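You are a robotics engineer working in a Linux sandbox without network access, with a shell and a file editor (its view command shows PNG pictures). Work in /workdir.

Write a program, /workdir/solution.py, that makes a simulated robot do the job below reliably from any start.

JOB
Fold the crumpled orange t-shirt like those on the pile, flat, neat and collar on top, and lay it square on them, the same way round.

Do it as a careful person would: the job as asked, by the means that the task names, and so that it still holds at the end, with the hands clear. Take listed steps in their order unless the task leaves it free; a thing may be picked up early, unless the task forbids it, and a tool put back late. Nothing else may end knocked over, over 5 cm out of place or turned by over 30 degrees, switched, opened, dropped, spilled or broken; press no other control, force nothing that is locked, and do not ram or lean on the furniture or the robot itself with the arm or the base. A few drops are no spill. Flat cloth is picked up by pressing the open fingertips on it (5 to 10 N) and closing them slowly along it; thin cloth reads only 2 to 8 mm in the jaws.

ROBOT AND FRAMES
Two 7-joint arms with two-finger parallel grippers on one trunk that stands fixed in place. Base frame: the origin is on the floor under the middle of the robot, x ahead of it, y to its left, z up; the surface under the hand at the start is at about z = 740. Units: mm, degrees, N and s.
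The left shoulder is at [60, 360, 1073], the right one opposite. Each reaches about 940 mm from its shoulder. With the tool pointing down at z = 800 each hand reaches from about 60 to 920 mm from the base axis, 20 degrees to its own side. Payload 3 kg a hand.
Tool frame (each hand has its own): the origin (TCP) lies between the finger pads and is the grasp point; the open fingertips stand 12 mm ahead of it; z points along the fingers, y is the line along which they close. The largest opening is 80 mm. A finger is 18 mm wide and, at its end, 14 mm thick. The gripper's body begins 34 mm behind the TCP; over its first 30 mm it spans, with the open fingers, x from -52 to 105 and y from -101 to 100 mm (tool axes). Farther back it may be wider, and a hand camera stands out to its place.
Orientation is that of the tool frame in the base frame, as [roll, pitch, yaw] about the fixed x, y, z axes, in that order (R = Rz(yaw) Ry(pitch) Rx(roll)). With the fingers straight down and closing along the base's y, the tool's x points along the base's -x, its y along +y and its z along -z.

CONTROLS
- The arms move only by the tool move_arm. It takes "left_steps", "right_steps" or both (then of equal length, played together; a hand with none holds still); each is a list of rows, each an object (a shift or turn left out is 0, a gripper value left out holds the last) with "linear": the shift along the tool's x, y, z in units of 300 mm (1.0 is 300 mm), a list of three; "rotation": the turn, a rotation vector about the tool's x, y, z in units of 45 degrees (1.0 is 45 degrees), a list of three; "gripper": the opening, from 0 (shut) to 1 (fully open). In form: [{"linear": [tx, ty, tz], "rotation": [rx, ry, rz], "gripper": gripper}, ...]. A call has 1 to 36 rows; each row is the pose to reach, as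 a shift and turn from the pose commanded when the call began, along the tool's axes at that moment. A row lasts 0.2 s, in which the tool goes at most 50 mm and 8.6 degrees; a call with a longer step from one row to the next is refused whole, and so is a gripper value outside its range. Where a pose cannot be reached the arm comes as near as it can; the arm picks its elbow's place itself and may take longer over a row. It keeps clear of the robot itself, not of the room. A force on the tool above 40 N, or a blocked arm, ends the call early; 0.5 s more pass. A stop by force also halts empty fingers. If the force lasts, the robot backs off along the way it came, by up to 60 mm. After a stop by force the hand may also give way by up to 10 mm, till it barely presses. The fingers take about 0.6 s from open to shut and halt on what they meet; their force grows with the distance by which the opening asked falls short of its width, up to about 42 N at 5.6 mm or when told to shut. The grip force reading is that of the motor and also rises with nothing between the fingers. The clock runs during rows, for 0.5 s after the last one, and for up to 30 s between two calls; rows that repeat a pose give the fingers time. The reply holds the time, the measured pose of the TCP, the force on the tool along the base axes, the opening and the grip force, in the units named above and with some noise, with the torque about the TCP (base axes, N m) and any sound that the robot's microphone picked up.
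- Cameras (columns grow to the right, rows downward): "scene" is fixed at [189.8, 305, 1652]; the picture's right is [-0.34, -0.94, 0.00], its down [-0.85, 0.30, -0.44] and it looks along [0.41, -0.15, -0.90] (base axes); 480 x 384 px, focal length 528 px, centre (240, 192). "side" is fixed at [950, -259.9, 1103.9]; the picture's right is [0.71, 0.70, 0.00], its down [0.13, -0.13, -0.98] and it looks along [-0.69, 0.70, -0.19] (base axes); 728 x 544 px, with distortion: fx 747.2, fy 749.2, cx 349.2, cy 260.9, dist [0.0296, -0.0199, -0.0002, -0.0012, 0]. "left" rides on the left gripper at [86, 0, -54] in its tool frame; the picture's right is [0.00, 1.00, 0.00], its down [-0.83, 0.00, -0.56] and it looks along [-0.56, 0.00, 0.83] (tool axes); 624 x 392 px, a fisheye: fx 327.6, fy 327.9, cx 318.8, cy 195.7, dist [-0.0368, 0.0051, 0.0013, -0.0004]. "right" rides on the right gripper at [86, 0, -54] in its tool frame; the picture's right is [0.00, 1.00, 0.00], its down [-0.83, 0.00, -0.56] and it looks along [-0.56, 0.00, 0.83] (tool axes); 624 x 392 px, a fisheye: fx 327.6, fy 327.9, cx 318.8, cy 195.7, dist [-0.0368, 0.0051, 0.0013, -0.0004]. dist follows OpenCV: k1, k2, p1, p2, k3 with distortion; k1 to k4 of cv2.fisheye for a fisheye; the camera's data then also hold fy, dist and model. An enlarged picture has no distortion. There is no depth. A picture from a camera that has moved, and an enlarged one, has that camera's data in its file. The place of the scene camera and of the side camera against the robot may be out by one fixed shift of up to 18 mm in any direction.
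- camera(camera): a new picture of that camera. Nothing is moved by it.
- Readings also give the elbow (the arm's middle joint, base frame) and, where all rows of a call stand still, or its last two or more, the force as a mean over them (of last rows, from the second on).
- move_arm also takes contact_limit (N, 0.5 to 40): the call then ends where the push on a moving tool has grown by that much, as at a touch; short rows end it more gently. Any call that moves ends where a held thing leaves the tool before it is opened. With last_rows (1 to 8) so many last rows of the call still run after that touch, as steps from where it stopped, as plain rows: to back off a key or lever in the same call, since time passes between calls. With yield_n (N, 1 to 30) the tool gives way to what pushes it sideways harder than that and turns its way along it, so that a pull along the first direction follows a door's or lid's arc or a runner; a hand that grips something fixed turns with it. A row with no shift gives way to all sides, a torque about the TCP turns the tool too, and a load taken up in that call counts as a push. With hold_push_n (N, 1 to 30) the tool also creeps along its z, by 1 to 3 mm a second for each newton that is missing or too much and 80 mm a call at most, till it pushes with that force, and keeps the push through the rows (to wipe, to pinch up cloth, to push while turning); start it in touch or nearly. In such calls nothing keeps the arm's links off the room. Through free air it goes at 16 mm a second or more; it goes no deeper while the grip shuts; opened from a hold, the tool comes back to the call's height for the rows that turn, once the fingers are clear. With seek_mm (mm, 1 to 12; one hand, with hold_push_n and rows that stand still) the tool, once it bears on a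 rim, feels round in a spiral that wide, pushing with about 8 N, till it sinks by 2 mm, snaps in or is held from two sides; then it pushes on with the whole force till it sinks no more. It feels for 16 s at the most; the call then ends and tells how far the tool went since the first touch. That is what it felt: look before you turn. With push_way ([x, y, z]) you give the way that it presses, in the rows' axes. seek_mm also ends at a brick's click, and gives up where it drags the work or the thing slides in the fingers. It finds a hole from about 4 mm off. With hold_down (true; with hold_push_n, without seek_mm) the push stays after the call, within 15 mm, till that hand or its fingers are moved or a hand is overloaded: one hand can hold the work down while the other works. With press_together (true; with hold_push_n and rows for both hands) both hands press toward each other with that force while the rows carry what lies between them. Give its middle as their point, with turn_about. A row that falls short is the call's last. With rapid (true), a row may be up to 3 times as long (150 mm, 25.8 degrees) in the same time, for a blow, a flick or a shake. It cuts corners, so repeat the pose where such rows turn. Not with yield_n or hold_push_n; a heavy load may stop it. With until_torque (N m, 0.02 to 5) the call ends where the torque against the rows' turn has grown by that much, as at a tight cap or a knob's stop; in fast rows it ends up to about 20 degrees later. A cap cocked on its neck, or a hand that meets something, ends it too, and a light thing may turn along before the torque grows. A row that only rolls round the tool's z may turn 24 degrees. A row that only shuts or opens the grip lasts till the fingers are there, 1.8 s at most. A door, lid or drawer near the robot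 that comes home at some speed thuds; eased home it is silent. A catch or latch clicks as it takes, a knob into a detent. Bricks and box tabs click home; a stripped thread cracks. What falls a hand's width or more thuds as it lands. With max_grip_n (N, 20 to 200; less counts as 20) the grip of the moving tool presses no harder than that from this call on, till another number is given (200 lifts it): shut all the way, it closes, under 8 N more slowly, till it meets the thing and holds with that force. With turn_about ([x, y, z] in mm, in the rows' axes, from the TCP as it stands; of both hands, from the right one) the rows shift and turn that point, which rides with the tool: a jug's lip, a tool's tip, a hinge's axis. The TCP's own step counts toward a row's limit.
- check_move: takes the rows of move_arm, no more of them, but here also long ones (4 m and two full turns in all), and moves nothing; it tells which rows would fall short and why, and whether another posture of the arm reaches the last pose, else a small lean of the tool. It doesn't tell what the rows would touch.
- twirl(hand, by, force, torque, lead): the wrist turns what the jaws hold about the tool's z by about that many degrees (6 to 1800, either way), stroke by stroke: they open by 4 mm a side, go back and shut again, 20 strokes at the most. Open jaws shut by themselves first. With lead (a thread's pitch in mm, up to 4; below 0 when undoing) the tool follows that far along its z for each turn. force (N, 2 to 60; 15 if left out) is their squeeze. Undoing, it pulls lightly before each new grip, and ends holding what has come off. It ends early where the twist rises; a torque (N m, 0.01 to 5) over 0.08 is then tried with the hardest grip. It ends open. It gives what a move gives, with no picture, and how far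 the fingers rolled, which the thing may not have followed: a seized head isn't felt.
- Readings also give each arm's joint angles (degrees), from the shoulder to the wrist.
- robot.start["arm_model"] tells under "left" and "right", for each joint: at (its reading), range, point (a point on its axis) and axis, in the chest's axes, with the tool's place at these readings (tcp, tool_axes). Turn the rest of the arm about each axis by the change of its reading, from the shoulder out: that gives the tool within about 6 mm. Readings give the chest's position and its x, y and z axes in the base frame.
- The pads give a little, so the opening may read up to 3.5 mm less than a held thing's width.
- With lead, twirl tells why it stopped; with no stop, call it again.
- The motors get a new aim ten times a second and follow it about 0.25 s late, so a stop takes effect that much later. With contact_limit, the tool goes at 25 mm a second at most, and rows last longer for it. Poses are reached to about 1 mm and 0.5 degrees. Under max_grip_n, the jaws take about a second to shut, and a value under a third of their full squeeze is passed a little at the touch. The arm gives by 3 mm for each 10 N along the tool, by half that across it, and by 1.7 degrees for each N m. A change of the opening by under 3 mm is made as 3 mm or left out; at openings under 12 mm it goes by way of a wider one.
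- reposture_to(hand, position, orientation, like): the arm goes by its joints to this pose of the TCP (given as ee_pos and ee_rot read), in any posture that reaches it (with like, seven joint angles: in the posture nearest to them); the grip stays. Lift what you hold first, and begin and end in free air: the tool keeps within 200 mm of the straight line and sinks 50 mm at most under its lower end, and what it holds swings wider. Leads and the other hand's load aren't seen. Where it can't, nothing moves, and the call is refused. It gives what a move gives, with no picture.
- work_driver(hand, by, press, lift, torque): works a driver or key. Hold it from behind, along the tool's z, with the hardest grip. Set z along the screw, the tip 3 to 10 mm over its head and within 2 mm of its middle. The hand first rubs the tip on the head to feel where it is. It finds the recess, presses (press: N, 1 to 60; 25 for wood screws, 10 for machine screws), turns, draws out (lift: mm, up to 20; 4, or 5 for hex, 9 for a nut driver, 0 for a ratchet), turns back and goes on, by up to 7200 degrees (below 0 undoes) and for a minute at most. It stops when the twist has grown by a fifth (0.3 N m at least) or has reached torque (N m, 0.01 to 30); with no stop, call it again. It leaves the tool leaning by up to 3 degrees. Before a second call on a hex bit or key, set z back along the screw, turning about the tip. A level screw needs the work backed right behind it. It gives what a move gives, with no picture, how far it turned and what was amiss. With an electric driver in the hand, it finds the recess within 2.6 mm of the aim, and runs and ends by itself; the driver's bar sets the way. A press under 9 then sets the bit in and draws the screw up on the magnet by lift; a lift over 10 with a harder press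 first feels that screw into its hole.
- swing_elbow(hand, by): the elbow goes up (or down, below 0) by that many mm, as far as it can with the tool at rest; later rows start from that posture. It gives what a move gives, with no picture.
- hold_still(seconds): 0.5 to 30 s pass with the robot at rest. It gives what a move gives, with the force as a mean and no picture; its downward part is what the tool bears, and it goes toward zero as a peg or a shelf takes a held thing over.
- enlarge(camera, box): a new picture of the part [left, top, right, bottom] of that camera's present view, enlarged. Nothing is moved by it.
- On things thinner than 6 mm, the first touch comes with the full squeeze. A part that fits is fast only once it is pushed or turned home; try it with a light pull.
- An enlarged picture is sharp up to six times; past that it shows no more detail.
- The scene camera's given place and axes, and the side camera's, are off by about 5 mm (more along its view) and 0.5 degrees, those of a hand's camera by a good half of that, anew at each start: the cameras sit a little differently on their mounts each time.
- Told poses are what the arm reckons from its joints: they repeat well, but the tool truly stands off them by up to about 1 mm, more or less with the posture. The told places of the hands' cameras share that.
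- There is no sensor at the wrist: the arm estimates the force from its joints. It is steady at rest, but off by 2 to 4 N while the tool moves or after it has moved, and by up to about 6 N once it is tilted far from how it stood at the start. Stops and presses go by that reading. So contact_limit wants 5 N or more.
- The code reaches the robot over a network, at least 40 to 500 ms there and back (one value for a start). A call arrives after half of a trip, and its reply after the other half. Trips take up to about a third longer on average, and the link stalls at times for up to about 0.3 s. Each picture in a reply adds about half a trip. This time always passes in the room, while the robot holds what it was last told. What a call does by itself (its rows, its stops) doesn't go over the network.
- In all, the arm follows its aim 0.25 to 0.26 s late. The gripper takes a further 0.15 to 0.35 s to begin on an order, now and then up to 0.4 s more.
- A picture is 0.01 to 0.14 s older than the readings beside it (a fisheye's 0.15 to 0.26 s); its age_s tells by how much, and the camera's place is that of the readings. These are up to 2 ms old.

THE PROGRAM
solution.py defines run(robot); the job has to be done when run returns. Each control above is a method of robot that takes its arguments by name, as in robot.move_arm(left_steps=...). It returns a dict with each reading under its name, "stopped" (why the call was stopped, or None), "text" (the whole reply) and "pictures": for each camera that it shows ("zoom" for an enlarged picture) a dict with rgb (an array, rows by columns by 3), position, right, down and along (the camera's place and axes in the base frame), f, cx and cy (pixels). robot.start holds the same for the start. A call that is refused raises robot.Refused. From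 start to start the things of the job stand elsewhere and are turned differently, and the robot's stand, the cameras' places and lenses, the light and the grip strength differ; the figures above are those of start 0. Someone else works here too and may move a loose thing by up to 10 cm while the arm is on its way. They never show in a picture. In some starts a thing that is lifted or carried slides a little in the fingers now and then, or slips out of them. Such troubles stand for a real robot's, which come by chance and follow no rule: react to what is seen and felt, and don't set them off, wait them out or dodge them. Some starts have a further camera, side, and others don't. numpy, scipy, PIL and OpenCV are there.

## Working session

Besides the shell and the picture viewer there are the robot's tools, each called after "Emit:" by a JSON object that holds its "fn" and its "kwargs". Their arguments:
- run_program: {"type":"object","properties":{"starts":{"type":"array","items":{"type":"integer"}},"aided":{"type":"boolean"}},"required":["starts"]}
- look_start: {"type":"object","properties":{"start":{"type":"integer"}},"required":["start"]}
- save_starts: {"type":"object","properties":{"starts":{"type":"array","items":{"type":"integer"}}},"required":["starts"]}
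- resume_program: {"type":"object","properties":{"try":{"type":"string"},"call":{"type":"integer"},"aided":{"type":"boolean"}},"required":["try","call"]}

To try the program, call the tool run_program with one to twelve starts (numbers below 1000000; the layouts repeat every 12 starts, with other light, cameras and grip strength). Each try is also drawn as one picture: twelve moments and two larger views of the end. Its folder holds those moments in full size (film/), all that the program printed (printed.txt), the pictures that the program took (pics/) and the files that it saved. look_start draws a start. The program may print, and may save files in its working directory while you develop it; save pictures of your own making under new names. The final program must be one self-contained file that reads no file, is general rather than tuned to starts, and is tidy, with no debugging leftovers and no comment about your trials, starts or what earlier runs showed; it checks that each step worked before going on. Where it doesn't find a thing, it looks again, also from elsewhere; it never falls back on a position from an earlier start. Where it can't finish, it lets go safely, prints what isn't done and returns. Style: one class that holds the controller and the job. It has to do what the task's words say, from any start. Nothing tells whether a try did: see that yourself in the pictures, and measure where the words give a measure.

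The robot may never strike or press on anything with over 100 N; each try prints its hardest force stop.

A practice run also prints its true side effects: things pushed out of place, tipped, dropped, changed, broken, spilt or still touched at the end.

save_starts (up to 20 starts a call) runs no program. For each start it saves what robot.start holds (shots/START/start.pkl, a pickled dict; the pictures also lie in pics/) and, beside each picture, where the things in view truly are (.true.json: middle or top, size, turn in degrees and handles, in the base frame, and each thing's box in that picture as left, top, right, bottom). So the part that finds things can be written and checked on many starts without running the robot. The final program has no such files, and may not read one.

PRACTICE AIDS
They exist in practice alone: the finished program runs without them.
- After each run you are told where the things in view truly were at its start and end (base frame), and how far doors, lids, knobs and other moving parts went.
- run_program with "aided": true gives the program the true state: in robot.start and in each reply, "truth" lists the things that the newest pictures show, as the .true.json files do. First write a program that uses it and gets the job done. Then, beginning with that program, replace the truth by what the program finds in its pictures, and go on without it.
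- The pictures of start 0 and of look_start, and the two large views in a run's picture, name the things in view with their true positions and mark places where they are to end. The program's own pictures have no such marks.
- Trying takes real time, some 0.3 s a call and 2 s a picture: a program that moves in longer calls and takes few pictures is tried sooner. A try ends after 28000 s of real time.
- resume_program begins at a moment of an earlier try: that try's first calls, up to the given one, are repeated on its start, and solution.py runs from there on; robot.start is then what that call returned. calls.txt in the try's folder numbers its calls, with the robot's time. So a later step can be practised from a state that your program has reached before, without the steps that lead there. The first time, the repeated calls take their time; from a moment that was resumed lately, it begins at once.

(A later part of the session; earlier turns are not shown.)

View /workdir/tmp/a.png

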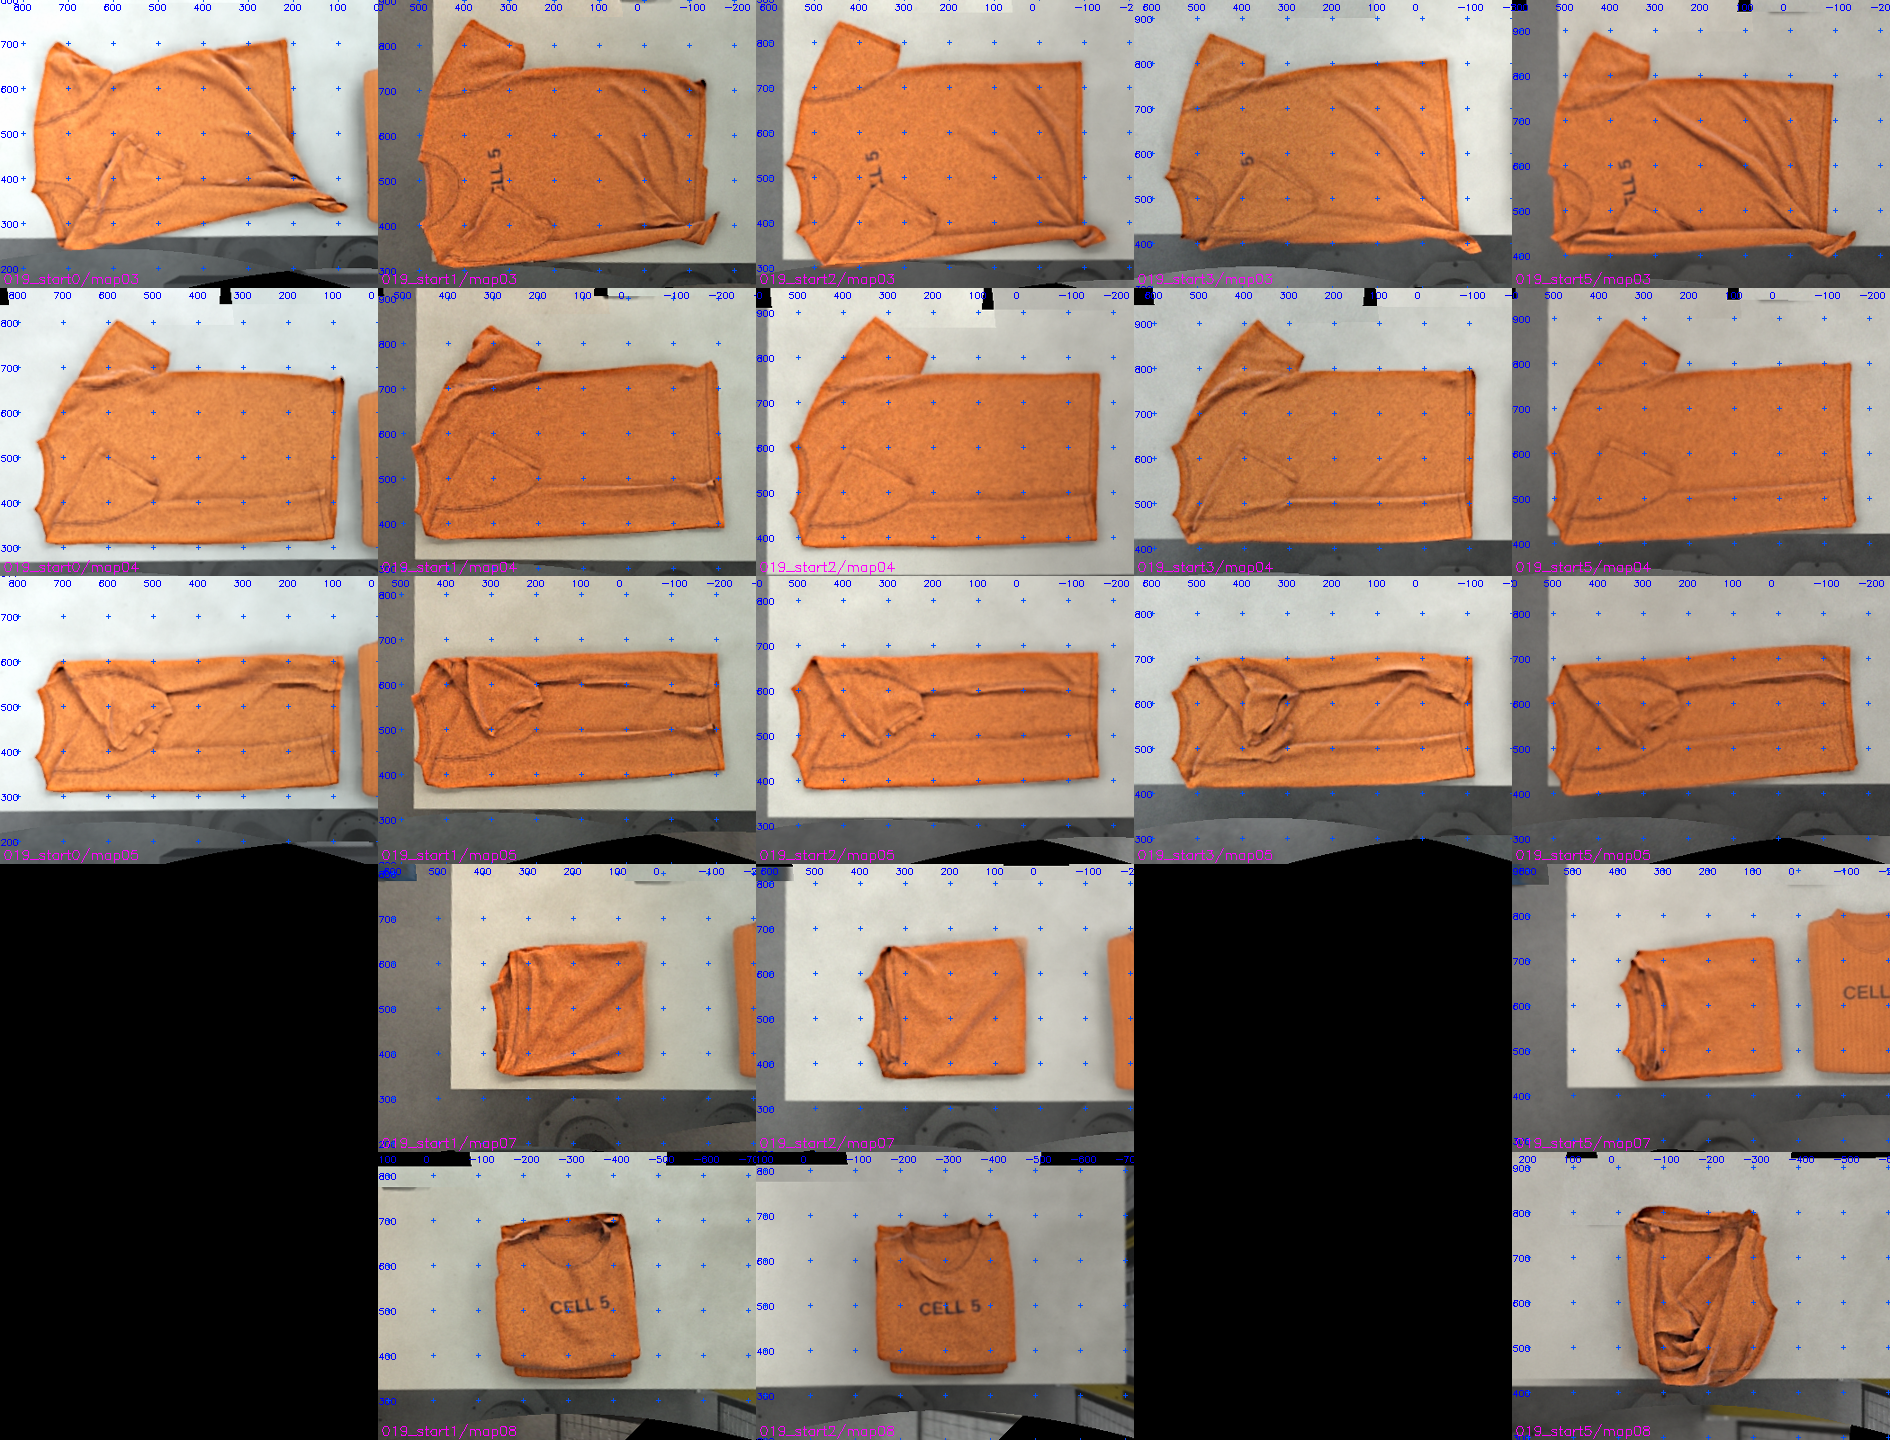

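View /workdir/tmp/c.png

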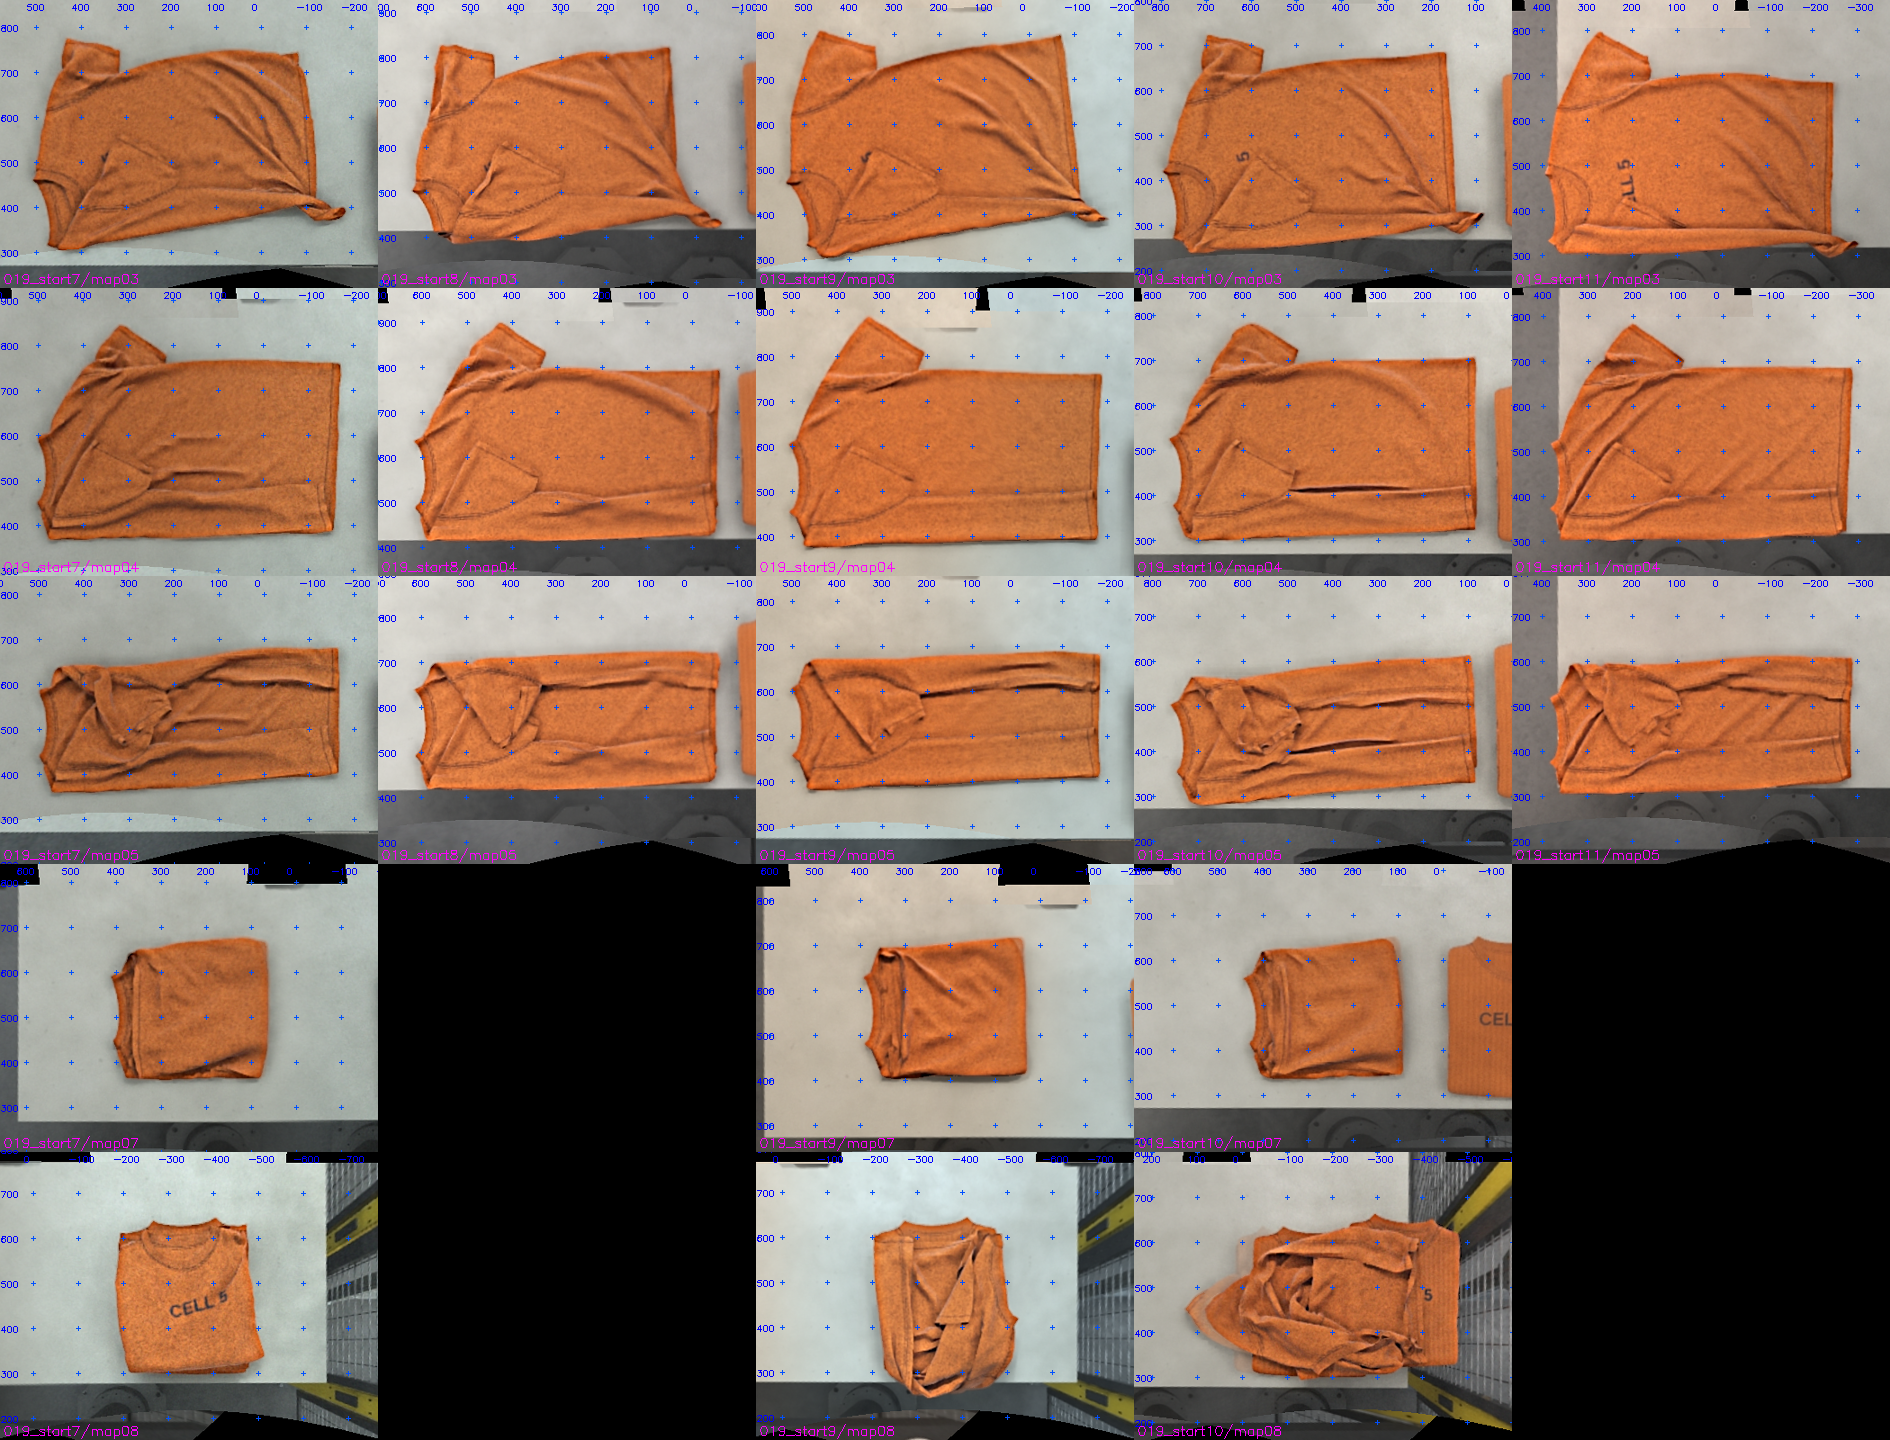

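```bash
cd /workdir && python tmp/grid.py 019 1,2,7 7,8 2.2 230 220 && cp tmp/c.png tmp/a.png; for s in 1 2 5 7 9 10; do echo "== $s"; head -1 runs/019_start$s/log.txt | cut -c70-170;  sed -n '/^map 5/,/^map 8/p' runs/019_start$s/log.txt | grep -E "^(map|corners|packet|draw|aside)|o[0-9]\.|o1[0-9]\." | sed -E 's/ j\[[^]]*\]//g' | cut -c1-150; done
```

```text
== 1
.0, 'HEM_BITE': 30.0, 'PACKET_BITE': 38.0, 'LANDING_DRAG': 12.0}
map 5 after call 73 776.0 own [[595, -195, 751], [512, -195, 752], [587, 342, 745], [502, 310, 769]] neck [510.0, 460.0, 742.0] cor [[672, -203, 752],
packet [ 540.6 -207.6] 92.7 684.0 284.0 2.2
corners [   2. -103.] [ -2. 105.]
corners [ 649. -116.] [666. 115.]
  #81 t=173.6 (1254) l[642,-196,757] F[-1,1,10] o5.2 r[436,-210,757] F[0,1,10] o2.8
  #82 t=174.4 (1263) l[642,-196,757] F[-1,1,10] o5.2 r[435,-210,759] F[1,2,2] o2.8
  #83 t=175.7 (1275) l[642,-196,757] F[-1,1,10] o5.2 r[435,-210,758] F[1,2,1] o39.9
  #84 t=177.1 (1289) l[642,-196,757] F[-1,2,10] o5.2 r[435,-210,800] F[0,3,3] o39.9 !! ['right hand SHORT: row 4 (row 4: the arm would meet the other 
  #85 t=178.5 (1299) l[642,-196,757] F[-1,1,10] o5.2 r[435,-210,800] F[0,2,3] o47.9 !! ['right hand SHORT: row 1 (row 1: the arm would meet the other 
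  #87 t=179.6 (1308) l[642,-196,757] F[0,1,10] o5.2 r[437,-202,786] F[-1,2,2] o47.9 !! ['right hand SHORT: row 2 (row 2: the arm would meet the other 
  #88 t=183.1 (1336) l[642,-196,757] F[1,1,4] o4.9 r[440,-196,759] F[2,3,5] o47.9
  #89 t=183.9 (1343) l[642,-196,758] F[2,0,3] o4.9 r[439,-196,758] F[3,3,11] o47.9
  #90 t=185.3 (1354) l[642,-196,758] F[2,1,3] o4.9 r[439,-196,758] F[3,1,10] o22.0
  #91 t=187.8 (1372) l[642,-196,758] F[2,0,3] o4.9 r[439,-196,758] F[1,3,10] o4.5
draw 95
  #92 t=189.6 (1388) l[645,-259,807] F[-1,3,0] o4.9 r[438,-272,803] F[2,2,-1] o4.5
  #93 t=194.1 (1424) l[626,148,971] F[-1,1,0] o4.5 r[418,136,966] F[2,0,1] o4.5
map 6 after call 95 980.0 own [[609, 174, 972], [481, 116, 962], [567, 248, 745], [485, 211, 769]] neck [483.0, 362.0, 742.0] cor [[661, 23, 778], [62
corners [551. -88.] [565. 133.]
  #96 t=197.7 (1460) l[605,306,775] F[0,2,1] o4.9 r[381,310,771] F[3,0,4] o4.5
aside 240
map 7 after call 111 799.0 own [[575, 332, 748], [445, 363, 756], [566, 249, 745], [480, 230, 755]] neck [489.0, 368.0, 742.0] cor [[643, 52, 768], [6
packet [502.7  43.4] 92.2 339.0 290.0 0.4
corners [ 305. -110.] [334. 115.]
  #119 t=250.3 (1631) l[603,344,758] F[0,2,9] o3.8 r[378,364,761] F[-1,0,5] o3.5
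  #120 t=251.1 (1638) l[602,344,760] F[1,2,5] o3.5 r[378,363,762] F[0,1,1] o3.5
  #129 t=267.0 (1728) l[592,332,760] F[1,1,6] o6.6 r[385,353,762] F[2,2,11] o6.3
  #130 t=275.2 (1788) l[369,-18,1106] F[1,-3,0] o6.3 r[372,-247,1127] F[2,6,1] o5.9
  #131 t=277.2 (1803) l[359,-189,1098] F[1,-4,1] o6.3 r[364,-417,1128] F[1,5,0] o5.9
  #133 t=282.0 (1842) l[627,-185,813] F[-1,-3,2] o6.3 r[662,-412,816] F[-2,6,3] o5.9
map 8 after call 141 827.0 own [[670, -208, 788], [712, -330, 788], [547, -247, 790], [508, -275, 784]] neck [692.0, -292.0, 788.0] cor [[716, -416, 7
== 2
.0, 'HEM_BITE': 38.0, 'PACKET_BITE': 50.0, 'LANDING_DRAG': 0.0}
map 5 after call 63 767.0 own [[608, -162, 754], [512, -151, 757], [583, 393, 746], [498, 338, 766]] neck [536.0, 500.0, 742.0] cor [[687, -165, 751],
packet [ 545.4 -164.4] 91.9 680.0 289.4 0.6
corners [  -6. -113.] [  2. 113.]
corners [ 647. -122.] [661. 117.]
  #72 t=183.5 (1171) l[658,-153,757] F[1,2,9] o3.7 r[431,-150,757] F[-2,1,11] o8.9
draw 140
  #73 t=185.7 (1197) l[661,-260,804] F[0,2,1] o3.3 r[435,-261,804] F[0,1,-2] o4.4
  #74 t=190.5 (1247) l[649,136,959] F[0,0,1] o3.3 r[422,135,960] F[0,0,0] o4.4
map 6 after call 76 971.0 own [[597, 141, 965], [503, 123, 960], [571, 263, 746], [490, 205, 766]] neck [519.0, 369.0, 742.0] cor [[680, 16, 757], [65
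corners [ 526. -108.] [526. 137.]
  #77 t=194.8 (1296) l[639,318,768] F[-2,-1,4] o3.3 r[393,308,771] F[2,0,2] o4.4
aside 150
map 7 after call 91 783.0 own [[589, 352, 746], [479, 356, 747], [571, 266, 745], [488, 215, 756]] neck [521.0, 371.0, 742.0] cor [[671, 48, 776], [65
packet [531.5  33.5] 93.5 354.0 294.5 -2.3
corners [ 322. -120.] [331. 119.]
  #98 t=242.7 (1453) l[635,342,761] F[-1,1,8] o5.9 r[394,337,761] F[1,-1,9] o8.1
  #99 t=250.8 (1528) l[374,-8,1110] F[0,0,1] o5.2 r[380,-254,1116] F[1,1,0] o6.3
  #100 t=253.2 (1548) l[363,-176,1102] F[1,0,-1] o5.2 r[371,-421,1109] F[0,1,-2] o6.3
  #102 t=258.2 (1598) l[626,-171,813] F[-1,2,5] o5.5 r[642,-414,810] F[-2,1,4] o6.7
map 8 after call 109 830.0 own [[675, -215, 800], [658, -321, 791], [502, -291, 796], [496, -263, 784]] neck [664.0, -283.0, 796.0] cor [[692, -411, 7
== 5
.0, 'HEM_BITE': 38.0, 'PACKET_BITE': 38.0, 'LANDING_DRAG': 0.0}
map 5 after call 73 771.0 own [[658, -154, 751], [561, -146, 750], [611, 393, 745], [533, 334, 771]] neck [543.0, 502.0, 742.0] cor [[724, -155, 742],
packet [ 596.7 -162.8] 95.3 685.0 289.6 0.8
corners [  -6. -112.] [  1. 117.]
corners [ 643. -121.] [661. 117.]
  #81 t=182.9 (1283) l[709,-145,758] F[2,3,6] o8.1 r[479,-158,757] F[0,2,7] o3.9
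draw 130
  #82 t=185.3 (1305) l[717,-242,804] F[1,2,-2] o6.9 r[488,-256,804] F[0,2,2] o3.9
  #83 t=189.8 (1342) l[680,151,959] F[1,0,1] o3.9 r[452,136,960] F[1,1,1] o3.9
map 6 after call 85 972.0 own [[634, 147, 970], [501, 177, 950], [645, 267, 745], [563, 211, 771]] neck [578.0, 378.0, 742.0] cor [[734, 36, 758], [72
corners [ 522. -150.] [537.  87.]
  #86 t=193.4 (1378) l[703,322,772] F[2,-3,8] o3.9 r[465,316,772] F[0,2,1] o3.9
aside 335
map 7 after call 100 780.0 own [[655, 374, 749], [518, 347, 748], [644, 273, 745], [555, 229, 762]] neck [576.0, 381.0, 742.0] cor [[742, 58, 755], [7
packet [606.3  43.2] 95.9 356.0 296.1 -3.5
corners [ 319. -119.] [334. 116.]
  #107 t=238.7 (1536) l[693,363,759] F[0,0,8] o3.9 r[457,355,762] F[2,1,4] o6.0
  #108 t=239.5 (1544) l[692,363,760] F[0,0,2] o3.9 r[457,355,762] F[2,1,4] o6.0
  #109 t=240.9 (1554) l[692,363,759] F[0,0,3] o39.9 r[457,355,762] F[2,1,4] o6.0
  #110 t=242.6 (1570) l[692,362,838] F[-1,0,-2] o39.9 r[457,355,762] F[2,1,6] o6.0
  #111 t=243.9 (1582) l[685,352,860] F[0,1,0] o57.9 r[457,355,762] F[1,1,6] o6.0
  #112 t=245.1 (1592) l[684,352,787] F[0,-1,2] o57.9 r[457,355,762] F[1,1,5] o6.0
  #113 t=248.7 (1621) l[685,352,760] F[0,0,5] o57.9 r[457,355,763] F[2,2,3] o6.0
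  #114 t=249.5 (1628) l[685,352,759] F[0,-1,7] o57.9 r[457,355,763] F[2,2,3] o6.0
  #115 t=251.3 (1646) l[685,352,759] F[2,0,7] o29.4 r[457,355,763] F[2,2,3] o6.0
  #116 t=256.9 (1700) l[685,352,760] F[1,-1,8] o6.9 r[457,355,763] F[1,2,3] o6.0
  #117 t=265.6 (1759) l[467,30,1115] F[2,-1,0] o6.6 r[473,-211,1133] F[-2,2,-2] o5.1
  #118 t=267.9 (1771) l[469,-51,1110] F[1,2,0] o6.6 r[474,-291,1127] F[0,3,0] o5.1
  #120 t=272.6 (1806) l[739,-43,810] F[1,-1,2] o6.6 r[761,-283,815] F[-3,4,2] o5.1
map 8 after call 128 837.0 own [[753, -62, 813], [770, -233, 814], [626, -150, 784], [383, -209, 645]] neck [655.0, -314.0, 811.0] cor [[801, -303, 78
== 7
.0, 'HEM_BITE': 38.0, 'PACKET_BITE': 50.0, 'LANDING_DRAG': 28.0}
map 5 after call 64 784.0 own [[631, -166, 749], [496, -141, 746], [554, 381, 755], [490, 330, 764]] neck [523.0, 486.0, 742.0] cor [[680, -164, 754],
packet [ 545.7 -162. ] 95.0 670.0 281.0 -1.1
corners [ -10. -110.] [ 10. 118.]
corners [ 627. -118.] [654. 105.]
  #72 t=180.0 (1203) l[656,-148,756] F[-1,1,7] o8.6 r[426,-147,757] F[-2,2,8] o4.8
draw 115
  #73 t=182.2 (1225) l[662,-230,804] F[-1,0,0] o7.0 r[434,-231,804] F[0,3,-1] o4.6
  #74 t=187.0 (1270) l[628,153,954] F[0,1,1] o7.0 r[400,151,955] F[0,1,-1] o4.6
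map 6 after call 76 966.0 own [[610, 143, 963], [447, 187, 941], [562, 289, 754], [502, 234, 763]] neck [526.0, 390.0, 742.0] cor [[669, 32, 767], [63
corners [ 534. -121.] [555. 105.]
  #77 t=191.4 (1314) l[623,333,769] F[-1,-1,3] o7.5 r[396,334,772] F[0,1,2] o4.6
aside 50
map 7 after call 91 786.0 own [[599, 375, 756], [440, 352, 751], [565, 294, 754], [495, 250, 758]] neck [528.0, 394.0, 742.0] cor [[663, 76, 763], [64
packet [525.7  63.7] 93.8 346.0 301.2 -5.5
corners [ 312. -109.] [331. 116.]
  #98 t=244.2 (1511) l[615,362,761] F[-2,-2,8] o8.4 r[391,365,759] F[-1,0,8] o7.7
  #99 t=253.7 (1593) l[354,12,1093] F[1,-2,0] o6.6 r[359,-218,1112] F[2,1,-1] o7.0
  #100 t=256.6 (1616) l[290,-232,1092] F[0,0,1] o6.6 r[295,-462,1110] F[1,1,-1] o7.0
  #102 t=261.8 (1661) l[569,-223,811] F[-2,-2,4] o7.0 r[594,-453,812] F[-3,2,0] o7.0
map 8 after call 109 835.0 own [[605, -246, 789], [594, -408, 793], [479, -313, 784], [407, -311, 801]] neck [605.0, -316.0, 786.0] cor [[635, -476, 7
== 9
.0, 'HEM_BITE': 30.0, 'PACKET_BITE': 38.0, 'LANDING_DRAG': 28.0}
map 5 after call 63 768.0 own [[617, -176, 753], [521, -164, 757], [586, 383, 745], [488, 338, 768]] neck [537.0, 488.0, 742.0] cor [[687, -177, 744],
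packet [ 552.2 -178.7] 92.5 682.0 284.4 1.0
corners [  -7. -109.] [  3. 114.]
corners [ 655. -120.] [657. 117.]
  #71 t=167.7 (1106) l[662,-176,758] F[-4,2,7] o4.1 r[437,-175,758] F[-2,1,10] o8.2
draw 120
  #72 t=169.9 (1127) l[666,-263,803] F[-1,-1,0] o3.1 r[442,-262,804] F[0,1,0] o3.4
  #73 t=174.5 (1169) l[646,145,965] F[-1,0,0] o3.1 r[424,146,967] F[-1,0,1] o3.4
map 6 after call 75 972.0 own [[600, 147, 966], [503, 152, 956], [607, 267, 745], [510, 221, 768]] neck [559.0, 373.0, 742.0] cor [[699, 14, 762], [68
corners [ 544. -134.] [538. 102.]
  #76 t=178.8 (1210) l[663,330,770] F[-2,-1,2] o3.1 r[428,315,773] F[-1,1,2] o3.4
aside 55
map 7 after call 90 782.0 own [[622, 359, 748], [449, 308, 749], [607, 272, 745], [508, 232, 758]] neck [558.0, 376.0, 742.0] cor [[704, 55, 775], [69
packet [565.5  34.4] 93.0 358.0 294.4 -5.2
corners [ 330. -119.] [333. 119.]
  #97 t=219.6 (1357) l[667,362,760] F[-1,-1,4] o4.3 r[428,353,761] F[0,0,11] o8.2
  #98 t=228.6 (1434) l[381,30,1121] F[-2,-2,-1] o3.8 r[388,-212,1123] F[-2,0,-2] o2.9
  #99 t=231.5 (1456) l[281,-226,1122] F[-2,0,0] o3.8 r[289,-469,1124] F[-1,2,-2] o2.9
  #101 t=237.2 (1505) l[591,-221,812] F[-2,0,-1] o4.1 r[602,-463,812] F[-2,0,2] o3.1
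map 8 after call 108 835.0 own [[606, -260, 787], [566, -446, 792], [435, -413, 824], [225, -401, 640]] neck [489.0, -480.0, 806.0] cor [[607, -482, 7
== 10
.0, 'HEM_BITE': 38.0, 'PACKET_BITE': 50.0, 'LANDING_DRAG': 12.0}
map 5 after call 63 781.0 own [[538, 90, 751], [439, 100, 747], [477, 629, 753], [420, 590, 768]] neck [433.0, 739.0, 742.0] cor [[617, 99, 745], [566
packet [479.8  87. ] 95.5 670.0 279.9 -0.8
corners [  -4. -108.] [ 12. 118.]
corners [ 637. -118.] [654. 113.]
  #71 t=167.1 (1222) l[587,106,756] F[0,0,8] o6.2 r[360,102,756] F[0,1,5] o6.0
draw 345
  #72 t=170.7 (1261) l[615,-205,803] F[1,0,0] o5.2 r[390,-210,804] F[-1,2,0] o3.2
  #73 t=174.9 (1294) l[579,178,956] F[2,0,0] o5.0 r[352,173,956] F[-1,-1,0] o3.0
map 6 after call 75 974.0 own [[530, 175, 970], [378, 219, 944], [534, 307, 753], [477, 269, 768]] neck [492.0, 418.0, 742.0] cor [[637, 64, 762], [62
corners [ 313. -140.] [339.  88.]
  #76 t=178.5 (1324) l[594,363,773] F[2,-1,2] o5.4 r[363,368,772] F[0,-1,2] o3.2
aside 0
map 7 after call 84 785.0 own [[549, 404, 746], [397, 386, 750], [534, 313, 751], [475, 282, 764]] neck [490.0, 421.0, 742.0] cor [[636, 112, 766], [6
packet [498.9  93.8] 94.3 343.0 292.4 -4.1
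corners [ 315. -118.] [328. 113.]
  #91 t=207.7 (1437) l[596,395,760] F[2,-2,9] o4.4 r[362,391,761] F[1,0,3] o5.6
  #92 t=215.3 (1500) l[602,-74,1091] F[1,1,0] o4.2 r[366,-71,1109] F[1,1,0] o4.6
  #94 t=220.7 (1545) l[600,-339,806] F[-1,2,6] o4.4 r[366,-351,813] F[2,2,1] o4.6
map 8 after call 102 837.0 own [[581, -365, 796], [364, -369, 788], [411, -175, 805], [441, 90, 741]] neck [356.0, -240.0, 832.0] cor [[618, -396, 769
```

View /workdir/tmp/a.png

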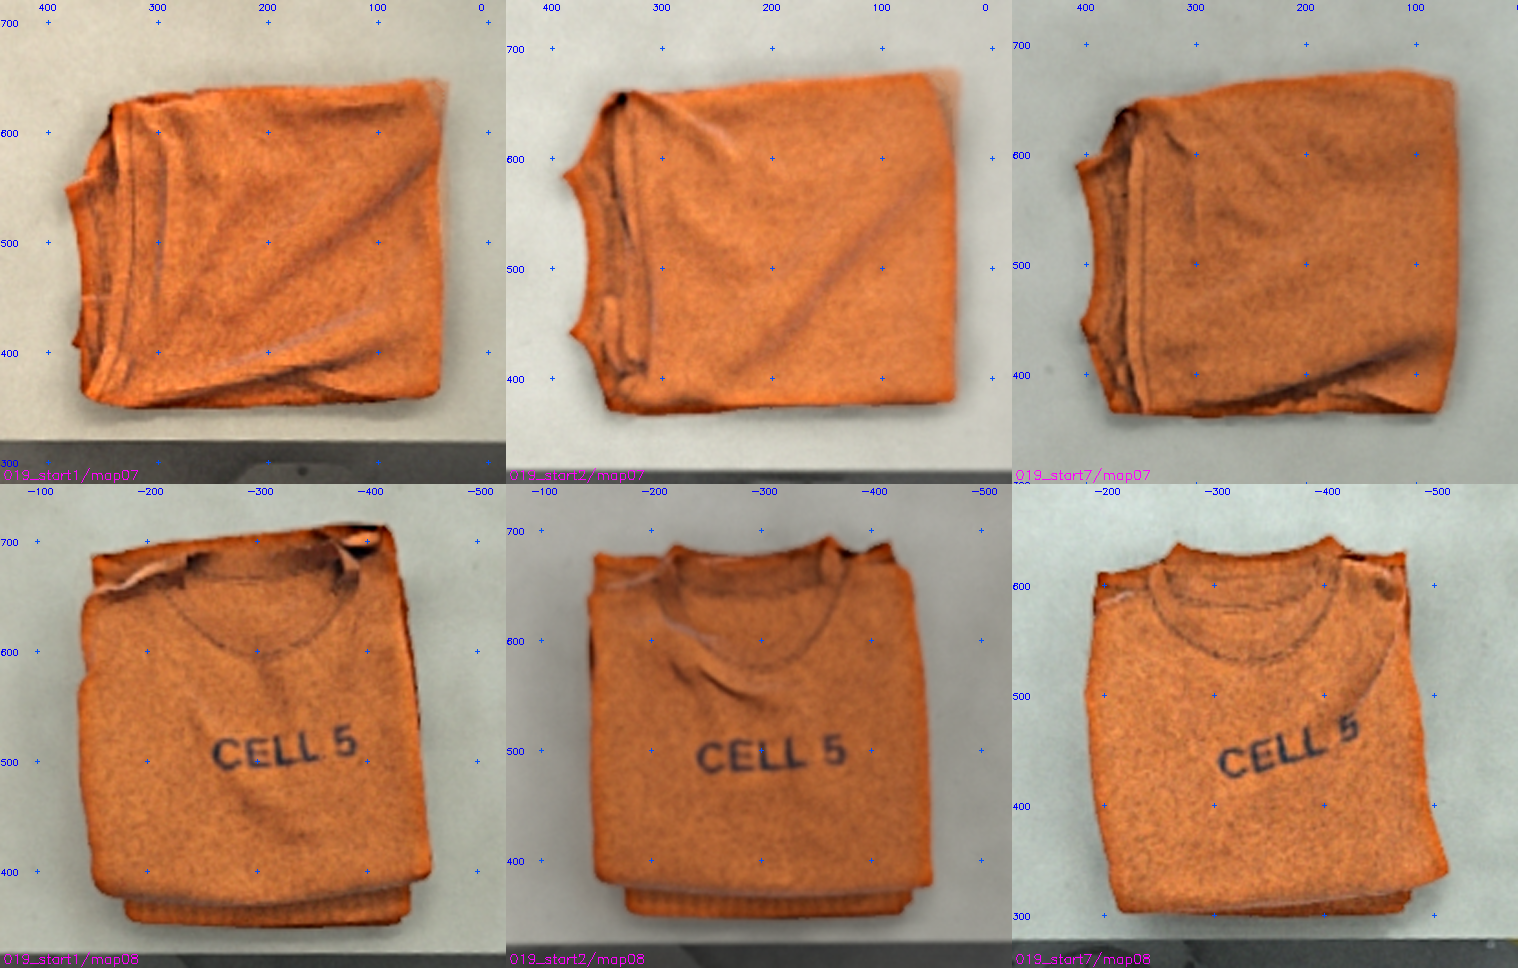

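```bash
cd /workdir && wc -l main.py tmp/dev.py
```

```text
  686 main.py
   60 tmp/dev.py
  746 total
```

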